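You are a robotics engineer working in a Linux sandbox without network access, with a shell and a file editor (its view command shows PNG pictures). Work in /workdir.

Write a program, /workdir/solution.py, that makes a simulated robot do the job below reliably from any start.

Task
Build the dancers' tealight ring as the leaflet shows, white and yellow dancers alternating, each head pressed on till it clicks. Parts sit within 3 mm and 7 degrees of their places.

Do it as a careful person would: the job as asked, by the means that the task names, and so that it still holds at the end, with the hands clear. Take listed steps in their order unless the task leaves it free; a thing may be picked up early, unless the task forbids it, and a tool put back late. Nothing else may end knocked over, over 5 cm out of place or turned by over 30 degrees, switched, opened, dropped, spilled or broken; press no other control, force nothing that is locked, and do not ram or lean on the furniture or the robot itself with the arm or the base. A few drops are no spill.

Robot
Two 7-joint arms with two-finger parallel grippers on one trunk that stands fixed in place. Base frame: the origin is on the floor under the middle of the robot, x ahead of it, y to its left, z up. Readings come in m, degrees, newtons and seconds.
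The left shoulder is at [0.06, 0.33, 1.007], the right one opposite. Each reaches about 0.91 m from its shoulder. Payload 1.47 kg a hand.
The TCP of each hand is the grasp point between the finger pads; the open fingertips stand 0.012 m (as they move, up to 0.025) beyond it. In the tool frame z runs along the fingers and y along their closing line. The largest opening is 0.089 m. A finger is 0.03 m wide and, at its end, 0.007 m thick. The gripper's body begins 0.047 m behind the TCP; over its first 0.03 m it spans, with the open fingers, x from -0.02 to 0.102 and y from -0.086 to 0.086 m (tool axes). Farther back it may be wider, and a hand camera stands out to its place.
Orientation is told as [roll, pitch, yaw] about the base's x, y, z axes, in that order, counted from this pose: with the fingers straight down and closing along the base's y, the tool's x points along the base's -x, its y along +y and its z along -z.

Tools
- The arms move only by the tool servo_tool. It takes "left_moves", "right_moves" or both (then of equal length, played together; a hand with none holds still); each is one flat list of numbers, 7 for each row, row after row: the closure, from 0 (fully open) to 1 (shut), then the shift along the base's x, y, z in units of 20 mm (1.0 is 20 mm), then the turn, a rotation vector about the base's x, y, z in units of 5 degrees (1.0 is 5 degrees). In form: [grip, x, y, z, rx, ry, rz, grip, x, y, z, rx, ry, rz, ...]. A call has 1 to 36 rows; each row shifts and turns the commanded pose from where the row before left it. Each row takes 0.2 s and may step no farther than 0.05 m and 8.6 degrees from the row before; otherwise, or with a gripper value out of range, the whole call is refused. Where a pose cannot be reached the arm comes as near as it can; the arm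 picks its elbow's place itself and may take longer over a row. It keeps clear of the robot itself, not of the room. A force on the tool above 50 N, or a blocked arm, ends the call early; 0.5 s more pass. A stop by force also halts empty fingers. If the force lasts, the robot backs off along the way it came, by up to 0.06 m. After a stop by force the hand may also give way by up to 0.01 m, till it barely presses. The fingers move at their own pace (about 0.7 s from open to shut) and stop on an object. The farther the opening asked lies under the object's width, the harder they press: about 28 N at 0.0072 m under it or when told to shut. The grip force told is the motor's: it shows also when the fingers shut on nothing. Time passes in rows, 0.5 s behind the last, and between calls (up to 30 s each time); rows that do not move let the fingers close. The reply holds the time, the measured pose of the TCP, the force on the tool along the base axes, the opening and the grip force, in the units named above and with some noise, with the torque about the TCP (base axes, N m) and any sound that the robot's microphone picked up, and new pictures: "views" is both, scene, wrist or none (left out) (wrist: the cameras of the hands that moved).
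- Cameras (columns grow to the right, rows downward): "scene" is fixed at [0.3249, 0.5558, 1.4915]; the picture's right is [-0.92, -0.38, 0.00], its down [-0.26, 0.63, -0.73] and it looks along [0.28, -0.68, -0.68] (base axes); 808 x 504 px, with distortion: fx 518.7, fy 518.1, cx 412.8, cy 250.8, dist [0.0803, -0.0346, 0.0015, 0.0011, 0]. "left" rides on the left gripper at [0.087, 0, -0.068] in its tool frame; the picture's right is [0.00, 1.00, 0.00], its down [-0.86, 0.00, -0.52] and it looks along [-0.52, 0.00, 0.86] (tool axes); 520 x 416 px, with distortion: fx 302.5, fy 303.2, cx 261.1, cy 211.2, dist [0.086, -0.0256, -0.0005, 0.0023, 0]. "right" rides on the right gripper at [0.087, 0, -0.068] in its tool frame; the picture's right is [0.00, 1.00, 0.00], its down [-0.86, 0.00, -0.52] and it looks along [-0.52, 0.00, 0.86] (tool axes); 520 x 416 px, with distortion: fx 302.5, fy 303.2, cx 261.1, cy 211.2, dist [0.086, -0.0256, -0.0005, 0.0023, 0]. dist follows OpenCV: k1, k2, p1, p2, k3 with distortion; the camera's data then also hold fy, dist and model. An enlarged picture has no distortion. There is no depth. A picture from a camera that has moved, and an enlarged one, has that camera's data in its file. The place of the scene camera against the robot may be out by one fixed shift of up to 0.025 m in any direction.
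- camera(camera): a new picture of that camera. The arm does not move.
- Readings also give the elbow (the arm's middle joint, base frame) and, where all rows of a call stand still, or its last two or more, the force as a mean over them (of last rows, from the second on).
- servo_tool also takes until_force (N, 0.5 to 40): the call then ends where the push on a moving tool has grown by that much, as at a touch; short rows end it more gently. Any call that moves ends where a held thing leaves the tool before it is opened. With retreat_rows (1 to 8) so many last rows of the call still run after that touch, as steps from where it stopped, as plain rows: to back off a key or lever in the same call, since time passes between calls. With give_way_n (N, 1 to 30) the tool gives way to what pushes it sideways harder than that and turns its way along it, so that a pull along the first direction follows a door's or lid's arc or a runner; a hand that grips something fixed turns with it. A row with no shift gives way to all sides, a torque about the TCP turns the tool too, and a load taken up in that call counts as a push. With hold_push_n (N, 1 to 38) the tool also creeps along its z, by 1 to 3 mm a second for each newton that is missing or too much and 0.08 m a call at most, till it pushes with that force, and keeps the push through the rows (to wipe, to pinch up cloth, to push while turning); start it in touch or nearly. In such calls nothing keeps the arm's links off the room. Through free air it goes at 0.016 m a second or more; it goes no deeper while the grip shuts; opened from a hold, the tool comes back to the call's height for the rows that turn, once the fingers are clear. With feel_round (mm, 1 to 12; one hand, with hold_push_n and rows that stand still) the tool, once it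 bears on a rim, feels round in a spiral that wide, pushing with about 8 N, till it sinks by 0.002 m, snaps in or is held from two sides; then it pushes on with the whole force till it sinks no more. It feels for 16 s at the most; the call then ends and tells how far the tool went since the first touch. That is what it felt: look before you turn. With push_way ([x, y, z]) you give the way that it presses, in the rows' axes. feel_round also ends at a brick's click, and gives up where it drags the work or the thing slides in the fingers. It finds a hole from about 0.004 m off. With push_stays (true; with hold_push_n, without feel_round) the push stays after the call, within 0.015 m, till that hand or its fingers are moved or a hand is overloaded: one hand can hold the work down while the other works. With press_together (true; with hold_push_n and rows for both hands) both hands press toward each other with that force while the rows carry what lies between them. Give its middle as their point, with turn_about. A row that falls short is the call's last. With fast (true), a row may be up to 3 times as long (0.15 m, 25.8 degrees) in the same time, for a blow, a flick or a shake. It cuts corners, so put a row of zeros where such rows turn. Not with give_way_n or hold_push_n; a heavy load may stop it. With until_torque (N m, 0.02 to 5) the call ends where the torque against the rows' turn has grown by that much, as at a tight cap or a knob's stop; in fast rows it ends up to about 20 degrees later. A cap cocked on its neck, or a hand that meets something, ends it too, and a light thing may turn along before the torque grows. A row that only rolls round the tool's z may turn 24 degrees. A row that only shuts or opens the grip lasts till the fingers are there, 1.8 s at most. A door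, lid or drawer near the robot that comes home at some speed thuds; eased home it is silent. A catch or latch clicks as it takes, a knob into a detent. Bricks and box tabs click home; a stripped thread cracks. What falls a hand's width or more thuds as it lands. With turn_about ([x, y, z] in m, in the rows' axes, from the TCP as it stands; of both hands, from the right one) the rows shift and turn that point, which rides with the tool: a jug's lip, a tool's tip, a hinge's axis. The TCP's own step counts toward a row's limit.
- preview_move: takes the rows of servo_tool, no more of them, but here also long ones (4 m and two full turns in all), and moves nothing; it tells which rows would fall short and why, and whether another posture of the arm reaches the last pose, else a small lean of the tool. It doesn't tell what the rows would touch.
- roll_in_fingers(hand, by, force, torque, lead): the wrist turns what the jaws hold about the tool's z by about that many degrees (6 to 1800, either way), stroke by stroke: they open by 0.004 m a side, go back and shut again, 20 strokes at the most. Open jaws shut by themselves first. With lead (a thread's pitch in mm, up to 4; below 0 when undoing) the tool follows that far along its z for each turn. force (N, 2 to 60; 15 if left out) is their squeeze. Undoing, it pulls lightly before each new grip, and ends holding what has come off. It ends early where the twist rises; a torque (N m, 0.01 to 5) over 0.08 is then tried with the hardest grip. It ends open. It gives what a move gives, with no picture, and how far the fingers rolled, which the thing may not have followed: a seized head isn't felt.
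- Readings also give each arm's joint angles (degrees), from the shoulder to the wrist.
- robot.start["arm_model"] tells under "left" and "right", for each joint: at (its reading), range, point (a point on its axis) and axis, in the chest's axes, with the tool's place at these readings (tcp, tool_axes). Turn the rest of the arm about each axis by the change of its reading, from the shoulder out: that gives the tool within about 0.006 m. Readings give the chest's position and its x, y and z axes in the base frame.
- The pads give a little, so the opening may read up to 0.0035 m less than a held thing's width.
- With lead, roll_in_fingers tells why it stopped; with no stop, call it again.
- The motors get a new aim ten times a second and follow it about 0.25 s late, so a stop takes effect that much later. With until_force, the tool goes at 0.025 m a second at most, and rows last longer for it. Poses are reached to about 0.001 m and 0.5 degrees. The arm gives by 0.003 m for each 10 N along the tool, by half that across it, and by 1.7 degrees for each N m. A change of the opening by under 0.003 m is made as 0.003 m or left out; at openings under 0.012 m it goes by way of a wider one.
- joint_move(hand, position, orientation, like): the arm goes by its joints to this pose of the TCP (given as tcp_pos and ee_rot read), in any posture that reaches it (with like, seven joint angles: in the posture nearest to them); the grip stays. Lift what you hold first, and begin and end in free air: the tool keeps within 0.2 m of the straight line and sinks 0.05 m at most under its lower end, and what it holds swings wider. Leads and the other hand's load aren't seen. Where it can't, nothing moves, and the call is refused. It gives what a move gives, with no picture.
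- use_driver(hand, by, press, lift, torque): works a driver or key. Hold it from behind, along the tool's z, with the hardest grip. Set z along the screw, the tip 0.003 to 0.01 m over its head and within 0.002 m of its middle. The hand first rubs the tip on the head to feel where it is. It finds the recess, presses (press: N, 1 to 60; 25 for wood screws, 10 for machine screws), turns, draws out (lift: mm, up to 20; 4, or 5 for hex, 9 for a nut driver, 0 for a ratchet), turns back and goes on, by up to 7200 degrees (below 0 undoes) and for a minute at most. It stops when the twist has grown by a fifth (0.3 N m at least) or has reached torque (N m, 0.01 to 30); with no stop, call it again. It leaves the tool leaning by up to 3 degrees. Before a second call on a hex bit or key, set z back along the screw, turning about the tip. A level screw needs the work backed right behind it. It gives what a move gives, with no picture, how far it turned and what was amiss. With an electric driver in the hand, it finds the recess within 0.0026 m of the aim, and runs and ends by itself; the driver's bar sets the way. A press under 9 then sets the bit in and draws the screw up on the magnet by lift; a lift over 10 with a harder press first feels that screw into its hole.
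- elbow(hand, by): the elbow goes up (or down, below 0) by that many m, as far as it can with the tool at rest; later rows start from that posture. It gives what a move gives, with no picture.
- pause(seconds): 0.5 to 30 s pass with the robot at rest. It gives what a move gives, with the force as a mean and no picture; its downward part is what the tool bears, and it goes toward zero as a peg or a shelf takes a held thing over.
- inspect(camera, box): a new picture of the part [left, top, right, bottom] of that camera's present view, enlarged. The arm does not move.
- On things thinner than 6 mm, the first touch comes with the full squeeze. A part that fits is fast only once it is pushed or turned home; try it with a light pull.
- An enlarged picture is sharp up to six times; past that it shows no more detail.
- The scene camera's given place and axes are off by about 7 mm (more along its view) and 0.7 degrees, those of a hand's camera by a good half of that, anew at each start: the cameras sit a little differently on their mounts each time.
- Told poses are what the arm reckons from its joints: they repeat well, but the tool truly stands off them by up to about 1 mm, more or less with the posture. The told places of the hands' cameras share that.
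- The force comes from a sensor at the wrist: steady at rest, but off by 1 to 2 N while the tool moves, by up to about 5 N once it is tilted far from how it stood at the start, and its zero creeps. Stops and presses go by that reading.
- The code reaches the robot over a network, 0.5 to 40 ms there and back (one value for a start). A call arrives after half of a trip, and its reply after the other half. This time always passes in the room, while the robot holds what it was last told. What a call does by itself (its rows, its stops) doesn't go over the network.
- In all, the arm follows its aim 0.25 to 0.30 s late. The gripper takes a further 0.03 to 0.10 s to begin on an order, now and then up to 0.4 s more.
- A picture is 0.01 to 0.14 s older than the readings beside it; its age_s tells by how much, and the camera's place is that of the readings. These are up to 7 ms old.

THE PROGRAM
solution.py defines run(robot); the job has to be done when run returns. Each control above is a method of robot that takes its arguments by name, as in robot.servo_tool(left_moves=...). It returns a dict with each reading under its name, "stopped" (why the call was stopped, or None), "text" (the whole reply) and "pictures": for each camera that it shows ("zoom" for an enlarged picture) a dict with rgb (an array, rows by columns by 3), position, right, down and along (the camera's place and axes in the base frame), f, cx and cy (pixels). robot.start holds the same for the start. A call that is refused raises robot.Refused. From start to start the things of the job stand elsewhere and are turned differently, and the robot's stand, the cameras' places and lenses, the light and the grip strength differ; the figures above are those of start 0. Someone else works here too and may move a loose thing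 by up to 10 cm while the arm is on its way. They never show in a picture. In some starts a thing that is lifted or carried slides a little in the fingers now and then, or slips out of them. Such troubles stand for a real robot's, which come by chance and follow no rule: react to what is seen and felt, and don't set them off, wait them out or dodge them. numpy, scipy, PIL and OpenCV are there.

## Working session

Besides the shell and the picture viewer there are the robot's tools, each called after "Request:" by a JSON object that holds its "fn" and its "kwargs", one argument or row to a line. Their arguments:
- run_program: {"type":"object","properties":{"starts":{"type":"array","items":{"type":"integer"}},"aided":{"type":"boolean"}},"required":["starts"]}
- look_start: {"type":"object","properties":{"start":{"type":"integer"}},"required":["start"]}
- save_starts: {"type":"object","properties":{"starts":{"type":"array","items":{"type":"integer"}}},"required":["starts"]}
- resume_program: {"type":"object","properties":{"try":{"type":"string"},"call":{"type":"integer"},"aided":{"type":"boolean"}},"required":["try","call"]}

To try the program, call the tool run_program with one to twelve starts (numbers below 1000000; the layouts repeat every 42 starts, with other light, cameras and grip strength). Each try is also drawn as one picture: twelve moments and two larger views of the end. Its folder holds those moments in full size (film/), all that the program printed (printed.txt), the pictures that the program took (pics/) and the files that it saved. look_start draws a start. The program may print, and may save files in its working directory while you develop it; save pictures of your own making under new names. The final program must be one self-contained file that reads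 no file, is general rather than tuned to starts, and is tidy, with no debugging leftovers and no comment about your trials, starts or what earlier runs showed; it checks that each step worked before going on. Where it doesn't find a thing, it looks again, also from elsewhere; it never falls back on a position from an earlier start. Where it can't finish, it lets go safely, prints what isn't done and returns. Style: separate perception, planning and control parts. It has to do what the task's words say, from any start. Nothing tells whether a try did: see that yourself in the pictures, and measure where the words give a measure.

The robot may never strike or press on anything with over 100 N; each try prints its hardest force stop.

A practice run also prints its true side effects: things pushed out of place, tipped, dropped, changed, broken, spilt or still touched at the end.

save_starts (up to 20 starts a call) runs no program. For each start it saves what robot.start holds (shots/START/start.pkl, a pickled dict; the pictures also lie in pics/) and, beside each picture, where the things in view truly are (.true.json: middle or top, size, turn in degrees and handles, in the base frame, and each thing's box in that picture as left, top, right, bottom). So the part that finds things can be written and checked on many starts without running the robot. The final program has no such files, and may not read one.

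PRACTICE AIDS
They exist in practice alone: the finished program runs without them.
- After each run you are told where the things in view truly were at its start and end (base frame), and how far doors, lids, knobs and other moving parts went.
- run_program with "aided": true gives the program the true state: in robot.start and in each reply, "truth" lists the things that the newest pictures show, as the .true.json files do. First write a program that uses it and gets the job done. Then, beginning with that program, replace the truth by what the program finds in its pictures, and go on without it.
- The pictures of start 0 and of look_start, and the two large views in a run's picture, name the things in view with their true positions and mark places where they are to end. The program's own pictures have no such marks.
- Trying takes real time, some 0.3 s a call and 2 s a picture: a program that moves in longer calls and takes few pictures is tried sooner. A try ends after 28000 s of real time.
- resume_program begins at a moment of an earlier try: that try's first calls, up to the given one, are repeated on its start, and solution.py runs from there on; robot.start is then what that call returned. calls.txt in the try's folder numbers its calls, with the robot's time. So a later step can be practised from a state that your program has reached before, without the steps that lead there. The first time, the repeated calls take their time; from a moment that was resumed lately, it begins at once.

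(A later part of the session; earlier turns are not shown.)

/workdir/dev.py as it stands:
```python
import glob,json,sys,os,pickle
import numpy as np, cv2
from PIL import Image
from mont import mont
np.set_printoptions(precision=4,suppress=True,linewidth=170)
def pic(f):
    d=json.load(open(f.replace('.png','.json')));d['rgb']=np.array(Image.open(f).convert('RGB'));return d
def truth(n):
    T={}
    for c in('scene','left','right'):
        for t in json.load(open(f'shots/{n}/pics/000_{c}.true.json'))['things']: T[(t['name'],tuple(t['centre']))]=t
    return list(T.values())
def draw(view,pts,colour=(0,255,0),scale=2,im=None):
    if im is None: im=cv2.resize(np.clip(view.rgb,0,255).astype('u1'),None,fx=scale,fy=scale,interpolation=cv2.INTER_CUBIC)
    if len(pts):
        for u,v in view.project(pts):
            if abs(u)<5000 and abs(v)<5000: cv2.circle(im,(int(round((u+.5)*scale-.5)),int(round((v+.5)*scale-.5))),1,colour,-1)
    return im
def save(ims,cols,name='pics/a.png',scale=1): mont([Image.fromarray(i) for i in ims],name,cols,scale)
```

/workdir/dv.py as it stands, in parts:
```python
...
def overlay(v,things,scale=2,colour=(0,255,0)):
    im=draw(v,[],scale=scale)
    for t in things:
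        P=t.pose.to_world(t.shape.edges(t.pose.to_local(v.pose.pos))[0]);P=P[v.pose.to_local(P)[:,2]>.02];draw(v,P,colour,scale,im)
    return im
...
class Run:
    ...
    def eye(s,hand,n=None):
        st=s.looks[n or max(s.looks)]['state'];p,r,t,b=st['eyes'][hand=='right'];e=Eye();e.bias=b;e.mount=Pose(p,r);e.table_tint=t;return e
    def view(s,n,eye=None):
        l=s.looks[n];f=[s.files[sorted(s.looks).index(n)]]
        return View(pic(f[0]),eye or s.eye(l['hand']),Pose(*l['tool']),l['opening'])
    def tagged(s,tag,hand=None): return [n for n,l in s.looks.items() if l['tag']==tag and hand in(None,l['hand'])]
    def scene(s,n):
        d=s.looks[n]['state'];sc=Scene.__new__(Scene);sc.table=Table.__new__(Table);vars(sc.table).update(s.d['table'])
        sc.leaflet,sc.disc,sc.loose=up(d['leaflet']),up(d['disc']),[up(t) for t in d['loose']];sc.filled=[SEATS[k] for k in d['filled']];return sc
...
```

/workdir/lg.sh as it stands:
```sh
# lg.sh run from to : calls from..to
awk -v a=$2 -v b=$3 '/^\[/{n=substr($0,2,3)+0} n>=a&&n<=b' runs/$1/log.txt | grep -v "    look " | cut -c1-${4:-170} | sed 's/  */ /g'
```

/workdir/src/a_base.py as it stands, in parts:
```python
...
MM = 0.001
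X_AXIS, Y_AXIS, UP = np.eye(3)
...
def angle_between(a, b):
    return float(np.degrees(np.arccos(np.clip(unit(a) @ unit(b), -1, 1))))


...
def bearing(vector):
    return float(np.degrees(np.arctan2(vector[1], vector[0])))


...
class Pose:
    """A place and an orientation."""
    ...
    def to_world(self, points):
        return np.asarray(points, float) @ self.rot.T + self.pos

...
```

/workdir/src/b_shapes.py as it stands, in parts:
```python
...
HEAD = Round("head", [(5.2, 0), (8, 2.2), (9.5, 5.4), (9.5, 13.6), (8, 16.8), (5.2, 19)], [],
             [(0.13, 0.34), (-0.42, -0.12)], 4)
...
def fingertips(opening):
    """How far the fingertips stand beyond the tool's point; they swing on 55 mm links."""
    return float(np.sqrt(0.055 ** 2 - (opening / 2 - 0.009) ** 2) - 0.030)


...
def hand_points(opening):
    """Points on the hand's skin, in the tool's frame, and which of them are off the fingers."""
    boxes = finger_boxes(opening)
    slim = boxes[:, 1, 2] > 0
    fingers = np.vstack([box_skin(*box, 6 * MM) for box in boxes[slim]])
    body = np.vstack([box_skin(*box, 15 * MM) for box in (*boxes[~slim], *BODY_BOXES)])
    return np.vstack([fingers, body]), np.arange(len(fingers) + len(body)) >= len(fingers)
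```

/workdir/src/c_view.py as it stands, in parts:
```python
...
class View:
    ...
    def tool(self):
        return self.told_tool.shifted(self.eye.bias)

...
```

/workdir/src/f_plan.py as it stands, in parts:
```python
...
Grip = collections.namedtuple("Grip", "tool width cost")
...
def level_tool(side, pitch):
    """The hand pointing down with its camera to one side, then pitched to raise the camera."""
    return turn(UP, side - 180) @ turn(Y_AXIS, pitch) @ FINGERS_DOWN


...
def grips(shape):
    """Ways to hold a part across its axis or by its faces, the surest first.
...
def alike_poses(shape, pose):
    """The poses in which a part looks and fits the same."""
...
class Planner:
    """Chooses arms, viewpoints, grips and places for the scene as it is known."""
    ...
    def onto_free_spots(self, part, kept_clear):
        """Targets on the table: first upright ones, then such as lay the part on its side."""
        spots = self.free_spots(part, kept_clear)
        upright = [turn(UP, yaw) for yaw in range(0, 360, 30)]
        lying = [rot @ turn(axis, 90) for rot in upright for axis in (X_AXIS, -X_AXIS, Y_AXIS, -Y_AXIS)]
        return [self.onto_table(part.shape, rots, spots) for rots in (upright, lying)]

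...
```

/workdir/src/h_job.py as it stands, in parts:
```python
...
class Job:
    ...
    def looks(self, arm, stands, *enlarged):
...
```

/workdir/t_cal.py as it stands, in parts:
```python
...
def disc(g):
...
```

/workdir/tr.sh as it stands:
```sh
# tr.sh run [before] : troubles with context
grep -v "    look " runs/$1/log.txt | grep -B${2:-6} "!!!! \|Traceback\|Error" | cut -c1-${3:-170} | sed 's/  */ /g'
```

```bash
cd /workdir && bash lg.sh 015_start1 519 572 | grep -v "confirmed\|two_look\|STEP"
```

```text
[519 661.6] studied head [ 0.4506 -0.1659 0.7575] lean 0.5 yaw 1.7 sc 0.82 | err [ 0.6 -0.9 0.5] tilt 0 yaw -154.0 (0.3s)
[519 661.6] with_hole_known 0 [[None, None], [-0.02, -0.01]] (0.0s)
[519 661.6] transfer left grip [ 0. 0. 28.] pitch 0 open 0.039 [[ 0.451 -0.166 0.776] tilt 0 cam -58 c1] [[ 0.538 -0.024 0.852] tilt 0 cam -28 c0] (0.1s)
[520 663.4] . servo l 2r g0.56 d[0. 0. 0.] -> [0.2702 0.4999 1.1295] F [-0.4 0.4 0.4] w 0.0388 
[521 665.4] . joint r -> [ 0.4801 -0.3237 1.1275] F [-0.4 -0.3 0.1] w 0.03 
[522 668.7] . joint l -> [ 0.4513 -0.1649 0.8878] F [-0.6 0.3 0.4] w 0.0388 
[524 671.1] . servo l 5r g0.56 d[ -1.1 -0.9 -107.6] -> [ 0.45 -0.1665 0.801 ] F [-0.5 0.3 0.4] w 0.0388 
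[526 672.1] . servo l 2r g0.56 d[ 1.3 1.8 -14.5] -> [ 0.4509 -0.1658 0.7942] F [-0.5 0.3 0.2] w 0.0388 
[527 673.6] . servo l 2r g0.56 d[ -0.8 0.3 -36.9] {'until_force': 8} -> [ 0.4506 -0.1658 0.7753] F [-0.6 0.4 0.3] w 0.0388 
[528 674.8] . servo l 2r g1.00 d[0. 0. 0.] -> [ 0.4506 -0.1658 0.7753] F [-0.5 0.2 0.3] w 0.0188 
[529 676.4] . servo l 5r g1.00 d[ 0. 0. 18.8] -> [ 0.4504 -0.1655 0.7911] F [-0.5 0.4 0.1] w 0.0188 
[530 677.9] . servo l 5r g1.00 d[ 0. 0. 119.] -> [ 0.4506 -0.1654 0.886 ] F [-0.5 0.3 0.3] w 0.0188 
[531 677.9] in_hand head [ 0.4504 -0.1648 0.8685] lean 0.3 yaw 121.7 sc 0.89 | err [ 0.4 0.2 -0.5] tilt 1 yaw -154.0 change [-0.4 -0.1 -0.3] (0.1s)
[532 679.1] . joint l -> [ 0.5372 -0.0239 0.8867] F [-0.9 0.4 0.1] w 0.0188 
[533 679.1] in_hand head [ 0.5374 -0.0231 0.8688] lean 0.2 yaw 152.1 sc 0.79 | err [ 0.4 -0.1 -0.2] tilt 1 yaw -124.0 change [ 0.5 -0.7 0.3] (0.0s)
[533 679.1] follow_disc disc [0.4939 0.0183 0.749 ] lean 0.0 yaw 17.0 sc 0.64 | err [1.9 0.3 0. ] tilt 0 yaw -73.0 (0.2s)
[533 679.1] seen_at_seat yellow dancer [ 0.5384 -0.0235 0.7915] lean 0.1 yaw 47.1 sc 0.62 | err [1.4 0.5 0.5] tilt 0 yaw 47.0 (0.0s)
[534 680.3] . servo l 2r g1.00 d[ 1.7 -0.9 -16.7] -> [ 0.5383 -0.0248 0.8781] F [-0.7 0.3 0.5] w 0.0188 
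[535 680.3] in_hand head [ 0.538 -0.0243 0.8604] lean 0.1 yaw 152.3 sc 0.78 | err [-0. -0.3 -0.6] tilt 1 yaw -124.0 change [-0.3 0.6 -0.2] (0.0s)
[535 680.3] follow_disc disc [0.493 0.0176 0.749 ] lean 0.0 yaw 16.7 sc 0.60 | err [ 1. -0.4 0. ] tilt 0 yaw -73.0 (0.2s)
[535 680.3] seen_at_seat yellow dancer [ 0.5372 -0.0244 0.7915] lean 0.1 yaw 46.9 sc 0.64 | err [ 0.2 -0.4 0.5] tilt 0 yaw 47.0 (0.0s)
[536 681.9] . servo l 2r g1.00 d[ -1.4 -0.2 -26.8] {'until_force': 8} -> [ 0.5376 -0.0249 0.8654] F [-0.5 0.6 0.3] w 0.0188 
[537 684.3] . servo l 9r g1.00 d[0. 0. 0.] {'hold_push_n': 3} -> [ 0.538 -0.0251 0.8549] F [-0.4 0.4 0.4] w 0.0188 
[538 685.8] . servo l 5r g1.00 d[0. 0. 0.] {'hold_push_n': 10} -> [ 0.5392 -0.0262 0.8514] F [-0.8 0.5 9.6] w 0.0188 
[539 687.4] . servo l 2r g0.66 d[0. 0. 0.] -> [ 0.5391 -0.0261 0.8517] F [-0.4 0.3 0.3] w 0.03 
[540 688.4] . servo l 2r g0.66 d[ 0. 0. 40.] -> [ 0.5375 -0.0252 0.8647] F [-0.6 0.3 0. ] w 0.03 
[541 689.4] . servo l 2r g0.66 d[ 3.2 -1.8 14. ] -> [ 0.5392 -0.0254 0.8715] F [-0.5 0.3 0.3] w 0.03 
[542 689.4] seen_at_seat head [ 0.5371 -0.0244 0.8348] lean 0.6 yaw 46.9 sc 0.79 | err [ 0.1 -0.4 -0.2] tilt 0 yaw -125.0 (0.0s)
[542 689.4] holds True (0.0s)
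[542 689.4] pressing left[[ 0.537 -0.024 0.87 ] tilt 0 cam -28 c0] (0.1s)
[543 690.4] . joint l -> [ 0.5375 -0.0244 0.8838] F [-0.3 0.1 0. ] w 0.03 
[544 691.8] . servo l 2r g1.00 d[0. 0. 0.] -> [ 0.5375 -0.0245 0.8838] F [-0.4 0.2 0.2] w 0.0 
[545 692.8] . servo l 2r g1.00 d[ -0.1 0.4 -23.5] -> [ 0.5374 -0.0236 0.8725] F [-0.6 0.3 0.5] w 0.0 
[546 694.3] . servo l 5r g1.00 d[0. 0. 0.] {'hold_push_n': 4} -> [ 0.5381 -0.0245 0.8684] F [-0.7 0.4 4.5] w 0.0 
[547 695.9] . servo l 5r g1.00 d[-0.7 0.9 0. ] {'hold_push_n': 11} -> [ 0.5389 -0.0251 0.8681] F [-0.9 0.3 10.5] w 0.0 
[548 697.5] . servo l 5r g1.00 d[-1.5 1.5 0. ] {'hold_push_n': 17} -> [ 0.5382 -0.0246 0.8671] F [-0.9 0.2 17. ] w 0.0 snap
[549 698.4] . servo l 2r g1.00 d[ 0. 0. 32.3] -> [ 0.5353 -0.0212 0.8698] F [-0.5 0.3 0.4] w 0.0 
[550 699.4] . servo l 2r g1.00 d[ 5.8 -6.8 26.9] -> [ 0.5384 -0.0245 0.8837] F [-0.6 0.2 0.4] w 0.0 
[551 701.2] . joint l -> [0.5573 0.0482 1.0068] F [-0.5 0.1 0.1] w 0.0 
[553 703.4] . joint l -> [ 0.5222 -0.0472 1.0062] F [-0.6 0.3 0. ] w 0.0 
[554 703.4] follow_disc disc [0.4928 0.0174 0.749 ] lean 0.0 yaw 17.0 sc 0.51 | err [ 0.8 -0.6 0. ] tilt 0 yaw -73.0 (0.4s)
[554 703.4] seen_at_seat tube [0.4935 0.0182 0.7961] lean 0.2 yaw 16.8 sc 0.81 | err [ 0.5 -0.8 1.1] tilt 0 yaw -75.0 (0.0s)
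[554 703.4] holds True (0.0s)
[554 703.4] seen_at_seat white dancer [0.5512 0.0356 0.7921] lean 0.1 yaw 107.1 sc 0.46 | err [ 0.2 -0.4 1.1] tilt 0 yaw -73.0 (0.0s)
[554 703.4] holds True (0.0s)
[554 703.4] seen_at_seat white dancer [0.4455 0.0584 0.7894] lean 1.2 yaw -130.5 sc 0.13 | err [-4.5 1.4 -2.6] tilt 6 yaw 47.0 (0.0s)
[554 703.4] holds False (0.0s)
[554 703.4] seen_at_seat white dancer [ 0.4792 -0.0424 0.7919] lean 0.2 yaw -12.8 sc 0.49 | err [ 0.2 -0.4 0.9] tilt 0 yaw -13.0 (0.0s)
[554 703.4] holds True (0.0s)
[554 703.4] seen_at_seat yellow dancer [0.5066 0.0766 0.7916] lean 0.1 yaw 167.1 sc 0.47 | err [ 0.6 -0.4 0.6] tilt 0 yaw -13.0 (0.0s)
[554 703.4] holds True (0.0s)
[554 703.4] seen_at_seat yellow dancer [ 0.4345 -0.0019 0.7908] lean 2.8 yaw -69.3 sc 0.10 | err [ 2.5 4.1 -3.2] tilt 9 yaw -73.0 (0.0s)
[554 703.4] holds False (0.0s)
[554 703.4] seen_at_seat yellow dancer [ 0.5373 -0.0247 0.792 ] lean 0.4 yaw 47.2 sc 0.50 | err [ 0.3 -0.7 1. ] tilt 0 yaw 47.0 (0.0s)
[554 703.4] holds True (0.0s)
[554 703.4] seen_at_seat head [0.5512 0.0357 0.8342] lean 0.6 yaw 106.9 sc 0.71 | err [ 0.2 -0.3 0.2] tilt 0 yaw -34.0 (0.0s)
[554 703.4] holds True (0.0s)
[554 703.4] seen_at_seat head [0.4489 0.0602 0.8351] lean 0.2 yaw -133.0 sc 0.10 | err [-4.1 6.2 2.1] tilt 6 yaw -155.0 (0.0s)
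[554 703.4] holds False (0.0s)
[554 703.4] seen_at_seat head [ 0.4792 -0.0422 0.8339] lean 0.9 yaw -13.1 sc 0.70 | err [ 0.2 -0.2 -0.1] tilt 0 yaw 47.0 (0.0s)
[554 703.4] holds True (0.0s)
[554 703.4] seen_at_seat head [0.5067 0.0767 0.8339] lean 0.5 yaw 167.1 sc 0.67 | err [ 0.7 -0.3 -0.1] tilt 0 yaw -84.0 (0.0s)
[554 703.4] holds True (0.0s)
[554 703.4] seen_at_seat head [ 0.4323 -0.0007 0.8292] lean 0.7 yaw -73.1 sc -0.08 | err [ 1.3 11.3 -5.8] tilt 9 yaw -84.0 (0.0s)
[554 703.4] holds False (0.0s)
[554 703.4] seen_at_seat head [ 0.5372 -0.0245 0.8339] lean 1.2 yaw 46.8 sc 0.73 | err [ 0.2 -0.5 -0.1] tilt 0 yaw -125.0 (0.0s)
[554 703.4] holds True (0.0s)
[554 703.4] !!!! TROUBLE a part has left its place @ 
[555 706.4] . joint l -> [0.2691 0.5 1.1296] F [-0.6 0.1 0.5] w 0.0 
[556 708.0] . joint l -> [0.4403 0.3292 1.137 ] F [-0.4 0.6 0.7] w 0.0 
[558 709.9] . joint l -> [0.7008 0.3303 1.1367] F [-0.5 0.8 0.8] w 0.0 
[560 711.8] . joint l -> [0.2697 0.4997 1.1299] F [-0.6 0.2 0.6] w 0.0 
[561 714.1] . joint r -> [ 0.4413 -0.325 1.1355] F [-0.1 0. 0.3] w 0.03 
[563 716.7] . joint r -> [ 0.6999 -0.3254 1.1349] F [ 0.1 -0.2 0. ] w 0.03 
[565 718.1] . joint r -> [0.7004 0.0002 1.1359] F [ 0.3 -0.4 1.4] w 0.03 
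[567 720.8] . joint r -> [0.4604 0.0005 1.1356] F [ 0. -0.3 0.4] w 0.03 
[569 722.6] . joint r -> [ 0.4805 -0.3256 1.1289] F [-0.2 -0.4 -0.6] w 0.03 
[569 722.6] find_disc disc [0.4925 0.018 0.749 ] lean 0.0 yaw 17.4 sc 0.58 | err [ 0.5 -0. 0. ] tilt 0 yaw -73.0 ; leaflet [0.6778 0.0394 0.8699] lean 0.0 yaw -9.2 sc
[570 726.1] . joint l -> [0.5561 0.0476 1.0068] F [-0.7 0.1 0.2] w 0.0 
[572 728.3] . joint l -> [ 0.5218 -0.0463 1.0059] F [-0.5 0.2 0.1] w 0.0 
```

```bash
cd /workdir && cat > t1.py <<'E'
from dv import *
for name in ('015_start1','015_start0'):
    R=Run(name);last=None
    for n,l in R.looks.items():
        s=[(t['centre'][:2],t['tilt']) for t in l['truth'] if t['name']=='dancer' and t['tilt']>0 and t['centre'][2]<.8]
        if s and s!=last: print(name,n,l['tag'],s);last=s
E
python t1.py; bash lg.sh 015_start1 386 394;  bash lg.sh 015_start1 490 494; bash lg.sh 015_start1 96 104 | grep -v follow; bash tr.sh 015_start1 4 | head -8
```

```text
015_start1 394 examine [([0.447, 0.053], 10)]
015_start1 428 examine [([0.45, 0.057], 6)]
015_start1 494 examine [([0.433, -0.007], 10), ([0.45, 0.057], 6)]
015_start1 542 insert [([0.432, -0.006], 9), ([0.45, 0.057], 6)]
015_start0 464 examine [([0.546, -0.001], 12)]
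015_start0 486 insert [([0.546, 0.0], 12)]
015_start0 497 check_ring [([0.546, 0.0], 11)]
[386 501.5] . joint r -> [0.4483 0.0594 0.8819] F [-0.2 -0.5 -0.5] w 0.0296 
[387 502.9] . servo r 2r g1.00 d[0. 0. 0.] -> [0.4483 0.0594 0.8823] F [ 0. -0.4 -0.2] w 0.0 
[388 503.9] . servo r 2r g1.00 d[ -0.6 -1.2 -23.2] -> [0.448 0.0589 0.8711] F [-0.1 -0.3 -0.2] w 0.0 
[389 505.4] . servo r 5r g1.00 d[0. 0. 0.] {'hold_push_n': 4} -> [0.4482 0.0588 0.8683] F [-0.9 -0.7 4.3] w 0.0 
[390 507.0] . servo r 5r g1.00 d[-0. 0. 0.] {'hold_push_n': 11} -> [0.45 0.06 0.8682] F [-1.4 -1.5 11.6] w 0.0 
[391 508.6] . servo r 5r g1.00 d[-2. -1.1 0. ] {'hold_push_n': 17} -> [0.4481 0.0596 0.8669] F [-1.4 -1.8 15.1] w 0.0 snap
[391 508.6] ==== STEP filled 11 real 456
[391 508.6] two_lookouts right (0.0s)
[392 510.3] . joint r -> [ 0.4482 -0.1082 0.9118] F [-0.5 -0.5 0. ] w 0.0 
[393 511.9] . joint r -> [ 0.3783 -0.2505 0.8877] F [-0.3 -0.2 -0.3] w 0.0 
[490 624.8] . servo r 5r g1.00 d[-0. -0. 0.] {'hold_push_n': 11} -> [0.437 0.0014 0.868 ] F [-0.2 -0.9 10.8] w 0.0 
[491 626.4] . servo r 5r g1.00 d[-2.2 -1.3 0. ] {'hold_push_n': 17} -> [0.4362 0.0007 0.867 ] F [-0.6 -1. 16.4] w 0.0 snap
[491 626.4] ==== STEP filled 14 real 580
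[491 626.4] two_lookouts right (0.1s)
[492 627.6] . joint r -> [ 0.4299 -0.0923 0.9073] F [ 0.2 -0.1 0.4] w 0.0 
[493 628.7] . joint r -> [ 0.3889 -0.1798 0.8939] F [0.2 0.1 0.2] w 0.0 
[ 97 161.4] . joint l -> [ 0.4953 -0.0212 0.9003] F [-0.3 0. 0.3] w 0.0568 
[ 98 161.4] studied holder [0.4921 0.0172 0.7607] lean 1.3 yaw -1.1 sc 0.83 | err [ 0.1 -0.8 0.7] tilt 0 yaw 33.0 (0.2s)
[ 98 161.4] transfer right grip [ 0. 0. 35.] pitch 0 open 0.066 [[0.492 0.017 0.784] tilt 1 cam 29 c1] [[0.492 0.018 0.783] tilt 0 cam 32 c0] (0.0s)
[ 99 162.8] . servo r 2r g0.26 d[0. 0. 0.] -> [ 0.4799 -0.3249 1.1279] F [-0.1 -0.3 -0.2] w 0.0659 
[100 165.2] . joint l -> [0.2695 0.5 1.1299] F [-0.3 -0.1 0.2] w 0.0568 
[101 166.8] . joint r -> [0.4913 0.0174 0.8928] F [0.1 0.1 0.2] w 0.0659 
[102 166.8] confirmed holder [0.4931 0.0173 0.7607] lean 1.3 yaw -1.1 sc 0.00 | err [ 1.1 -0.7 0.7] tilt 0 yaw 33.0 (0.0s)
[103 168.5] . servo r 5r g0.26 d[ 1.4 -0.7 -110.6] -> [0.4931 0.0164 0.804 ] F [-0.2 -0.2 -0.2] w 0.0659 
[104 168.5] confirmed holder [0.4934 0.0179 0.7607] lean 1.3 yaw -1.1 sc 0.00 | err [ 1.4 -0.1 0.7] tilt 0 yaw 33.0 (0.0s)
[ 71 111.3] . servo l 2r g0.36 d[ 0. 0. 40.] -> [0.4924 0.0171 0.8041] F [-0.1 0. 0.3] w 0.0568 
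[ 72 112.9] . servo l 5r g0.36 d[ 0. 0. 95.5] -> [0.4921 0.0168 0.8811] F [0. 0.1 0.4] w 0.0568 
[ 73 112.9] seen_at_seat holder [0.4908 0.0186 0.7575] lean 0.2 yaw 17.2 sc 0.90 | err [-1.2 0.6 -2.5] tilt 0 yaw 33.0 (0.0s)
[ 73 112.9] holds False (0.0s)
[ 73 112.9] !!!! TROUBLE the holder does not sit in its place @ fill/insert/check_seat
--
[554 703.4] seen_at_seat head [ 0.4323 -0.0007 0.8292] lean 0.7 yaw -73.1 sc -0.08 | err [ 1.3 11.3 -5.8] tilt 9 yaw -84.0 (0.0s)
[554 703.4] holds False (0.0s)
```

```bash
cd /workdir && cat >> dv.py <<'E'
class FakeRobot:
    def __init__(s,start): s.start=start
def job_at(R,n,state=None):
    """A job in the state of look n, arms at home."""
    st=dict(R.d['start']);job=Job(FakeRobot(st));job.scene=R.scene(n)
    for a in job.arms: a.eye=R.eye(a.hand);a.angles=a.home.angles;a.told=a.home.pose
    job.planner=Planner(job.scene,job.arms);return job
def ap(a): return f"[{np.round(a.tool.pos, 3)} tilt {angle_between(a.tool.axis, -UP):.0f} cam {bearing(a.tool.rot[:, 0]):.0f} c{a.cost:.0f} lean {angle_between(a.part.axis,UP):.0f} z {a.part.pos[2]:.4f}]"
def trs(r): return r and f"{r.arm.hand} grip {np.round(r.grip.tool.pos * 1e3)} w{r.grip.width*1e3:.0f} pitch {np.degrees(np.arcsin(r.grip.tool.rot[2, 0])):.0f} open {r.opening:.3f} {ap(r.pick)} {ap(r.put)}"
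E
bash lg.sh 015_start1 496 519 | grep -v "confirmed\|two_look\|STEP" | cut -c1-150 | tail -22; cat > t1.py <<'E'
from dv import *
R=Run('015_start8');job=job_at(R,531);P=job.planner
part=[t for t in job.scene.loose if t.shape is HEAD];print([(t.middle,t.lean,t.score) for t in part])
part=max(part,key=lambda t:t.score)
space=P.space(but=part);arm=job.arms[1]
starts=[(p,0) for p in alike_poses(HEAD,part.pose)]
T=P.onto_free_spots(part,[job.scene.disc.middle])
for g in grips(HEAD)[:0]: pass
for p in (0,30,45,55,60):
  for h,d,a in ((9.5,6.5,0),(9.5,4,0),(9.5,4,5),(9.5,4,8),(9.5,4,-8)):
    rot=level_tool(180,p);w=HEAD.width
    g=Grip(Pose(UP*h*MM-rot@np.array([a*MM,0,fingertips(w)-d*MM]),rot),w,0)
    print(p,h,d,a,'lowest below foot',round(g.tool.to_world(hand_points(round(w,3))[0])[:,2].min()*1e3,1),end=' ; ')
E
python t1.py
```

```text
[497 634.1] . servo r 2r g0.56 d[0. 0. 0.] -> [ 0.3659 -0.2325 0.8939] F [-0.2 -0.7 0.1] w 0.0388 
[498 635.6] . joint r -> [ 0.3604 -0.1938 0.8865] F [-0.1 -0.2 -0.3] w 0.0388 
[500 637.2] . servo r 5r g0.56 d[ -0.3 -0. -114.8] -> [ 0.3596 -0.1937 0.7953] F [ 0.2 -0.2 0. ] w 0.0388 
[502 638.2] . servo r 2r g0.56 d[ 0.9 -0.2 -17.3] -> [ 0.3602 -0.1941 0.7864] F [ 0.1 -0.3 -0.2] w 0.0388 
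[503 639.7] . servo r 2r g0.56 d[ -0.3 0.6 -37.3] {'until_force': 8} -> [ 0.3606 -0.1935 0.7685] F [-0.1 -2.1 3.9] w 0.0388 
[504 641.1] . servo r 2r g1.00 d[0. 0. 0.] -> [ 0.3608 -0.1933 0.7692] F [ 0.4 -0.3 5.1] w 0.0188 
[505 642.6] . servo r 5r g1.00 d[ 0. 0. 18.8] -> [ 0.3602 -0.1936 0.7831] F [ 0.1 -0.3 -0.5] w 0.0188 
[506 644.4] . servo r 6r g1.00 d[ 0. 0. 126.2] -> [ 0.3601 -0.1933 0.8886] F [ 0.1 -0.6 0. ] w 0.0188 
[507 644.4] in_hand head [ 0.3485 -0.1937 0.869 ] lean 90.8 yaw -0.6 sc 0.85 | err [ 0.5 -0.7 -0. ] tilt 90 yaw -91.0 change [-0.3 0.5 -0.1] (0.1s)
[508 646.5] . joint r -> [ 0.4108 -0.2326 0.894 ] F [-0.3 0. -0.3] w 0.0188 
[509 648.4] . joint r -> [ 0.4325 -0.1553 0.8829] F [-0.4 0.1 0.2] w 0.0188 
[510 648.4] in_hand head [ 0.4497 -0.1657 0.8722] lean 0.4 yaw 150.1 sc 0.73 | err [-0.3 -0.7 1.2] tilt 0 yaw -153.0 change [-1.3 -0.2 -0.5] (0.1s)
[511 650.3] . servo r 6r g1.00 d[ 0.2 -0.3 -121.9] -> [ 0.4326 -0.1568 0.7816] F [-0.4 0.1 -0.1] w 0.0188 
[512 651.3] . servo r 2r g1.00 d[ 0.2 2.5 -12.5] {'until_force': 3} -> [ 0.4327 -0.1554 0.7756] F [-0.4 0. 0.4] w 0.0188 
[513 652.5] . servo r 2r g0.66 d[0. 0. 0.] -> [ 0.4327 -0.1555 0.7756] F [-0.1 0. 0.4] w 0.03 
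[514 653.5] . servo r 2r g0.66 d[ 0. 0. 40.] -> [ 0.4323 -0.1556 0.7954] F [-0.5 -0.2 0. ] w 0.03 
[515 655.1] . servo r 5r g0.66 d[ 0. 0. 109.5] -> [ 0.4322 -0.1553 0.8829] F [-0.1 -0.3 0.3] w 0.03 
[516 659.5] . joint r -> [ 0.4521 -0.127 0.9035] F [-0.1 -0.1 0.1] w 0.03 
[518 661.6] . joint r -> [ 0.4892 -0.1661 0.9028] F [ 0.2 -0.2 -0.1] w 0.03 
[519 661.6] studied head [ 0.4506 -0.1659 0.7575] lean 0.5 yaw 1.7 sc 0.82 | err [ 0.6 -0.9 0.5] tilt 0 yaw -154.0 (0.3s)
[519 661.6] with_hole_known 0 [[None, None], [-0.02, -0.01]] (0.0s)
[519 661.6] transfer left grip [ 0. 0. 28.] pitch 0 open 0.039 [[ 0.451 -0.166 0.776] tilt 0 cam -58 c1] [[ 0.538 -0.024 0.852] tilt 0 cam -28 c0] (0.
[(array([ 0.4843, -0.249 ,  0.7498]), 0.24083853503271763, 0.6866039470366339), (array([0.4413, 0.4406, 0.7484]), 0.052886599852504934, 0.45848855828675894), (array([0.6096, 0.4818, 0.7593]), 0.21637585356090938, 0.3601052977060821)]
0 9.5 6.5 0 lowest below foot 3.0 ; 0 9.5 4 0 lowest below foot 5.5 ; 0 9.5 4 5 lowest below foot 5.5 ; 0 9.5 4 8 lowest below foot 5.5 ; 0 9.5 4 -8 lowest below foot 5.5 ; 30 9.5 6.5 0 lowest below foot -2.1 ; 30 9.5 4 0 lowest below foot 0.0 ; 30 9.5 4 5 lowest below foot -2.5 ; 30 9.5 4 8 lowest below foot -4.0 ; 30 9.5 4 -8 lowest below foot 4.0 ; 45 9.5 6.5 0 lowest below foot -4.3 ; 45 9.5 4 0 lowest below foot -2.5 ; 45 9.5 4 5 lowest below foot -6.1 ; 45 9.5 4 8 lowest below foot -8.2 ; 45 9.5 4 -8 lowest below foot 3.1 ; 55 9.5 6.5 0 lowest below foot -5.6 ; 55 9.5 4 0 lowest below foot -4.2 ; 55 9.5 4 5 lowest below foot -8.3 ; 55 9.5 4 8 lowest below foot -10.7 ; 55 9.5 4 -8 lowest below foot 2.4 ; 60 9.5 6.5 0 lowest below foot -6.1 ; 60 9.5 4 0 lowest below foot -4.9 ; 60 9.5 4 5 lowest below foot -9.2 ; 60 9.5 4 8 lowest below foot -11.8 ; 60 9.5 4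 -8 lowest below foot 2.1 ; 
```

```bash
cd /workdir && bash lg.sh 015_start3 586 590 | grep -v "holds True" | cut -c1-130; cat > t1.py <<'E'
from dv import *
R=Run('015_start3');ns=R.tagged('check_ring')[-2:];sc=R.scene(ns[0])
save([overlay(R.view(n),[],1.8) for n in ns],2)
E
python t1.py
```

```text
[586 742.9] . joint r -> [ 0.4805 -0.325 1.1284] F [-0.2 0.2 -0.8] w 0.0 
[587 746.1] . joint l -> [0.5665 0.0848 0.9959] F [-0.2 0.2 0. ] w 0.0 
[589 748.8] . joint l -> [ 0.5792 -0.049 1.0067] F [-0.5 0.4 -0.1] w 0.0 
[590 748.8] follow_disc disc [0.6195 0.0086 0.749 ] lean 0.0 yaw 6.7 sc 0.57 | err [ 0.5 -0.4 0. ] tilt 0 yaw -83.0 (0.4s)
[590 748.8] seen_at_seat tube [0.6195 0.0083 0.796 ] lean 0.0 yaw 7.0 sc 0.76 | err [0.5 0.3 1. ] tilt 0 yaw -72.0 (0.0s)
[590 748.8] seen_at_seat white dancer [0.6797 0.0153 0.7924] lean 0.3 yaw 97.3 sc 0.41 | err [ 0.7 -0.7 1.4] tilt 0 yaw 97.0 (0.0s
[590 748.8] seen_at_seat white dancer [0.5829 0.0576 0.7919] lean 0.3 yaw -143.3 sc 0.45 | err [0.9 0.6 0.9] tilt 0 yaw 37.0 (0.0s
[590 748.8] seen_at_seat white dancer [ 0.5956 -0.0475 0.7919] lean 0.0 yaw -23.7 sc 0.42 | err [0.6 0.5 0.9] tilt 0 yaw 157.0 (0.
[590 748.8] seen_at_seat yellow dancer [0.6436 0.0645 0.792 ] lean 0.1 yaw 157.4 sc 0.35 | err [ 0.6 -0.5 1. ] tilt 0 yaw -23.0 (0
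[590 748.8] holds False (0.0s)
[590 748.8] seen_at_seat yellow dancer [0.559 0.0013 0.7922] lean 0.8 yaw -82.9 sc 0.39 | err [1. 0.3 1.2] tilt 0 yaw 97.0 (0.0s)
[590 748.8] seen_at_seat yellow dancer [ 0.656 -0.0402 0.7919] lean 0.5 yaw 37.0 sc 0.41 | err [-0. -0.2 0.9] tilt 0 yaw 37.0 (0.0
[590 748.8] seen_at_seat head [0.6797 0.0146 0.8359] lean 0.7 yaw 96.7 sc 0.56 | err [ 0.7 -0.4 0.9] tilt 0 yaw 51.0 (0.0s)
[590 748.8] seen_at_seat head [0.5829 0.0577 0.8342] lean 0.6 yaw -143.4 sc 0.64 | err [0.9 0.7 0.2] tilt 0 yaw -97.0 (0.0s)
[590 748.8] seen_at_seat head [ 0.5955 -0.0476 0.8339] lean 0.3 yaw -23.4 sc 0.64 | err [ 0.5 0.4 -0.1] tilt 0 yaw 128.0 (0.0s)
[590 748.8] seen_at_seat head [0.6435 0.0641 0.8343] lean 1.2 yaw 156.8 sc 0.62 | err [ 0.5 -0.9 0.3] tilt 0 yaw -9.0 (0.0s)
[590 748.8] seen_at_seat head [0.5586 0.0012 0.834 ] lean 1.4 yaw -83.3 sc 0.69 | err [0.6 0.2 0. ] tilt 0 yaw -99.0 (0.0s)
[590 748.8] seen_at_seat head [ 0.6557 -0.0405 0.834 ] lean 1.0 yaw 36.6 sc 0.59 | err [-0.3 -0.5 0. ] tilt 0 yaw -65.0 (0.0s)
[590 748.8] !!!! TROUBLE a part has left its place @ 
[590 748.8] END real 710
```

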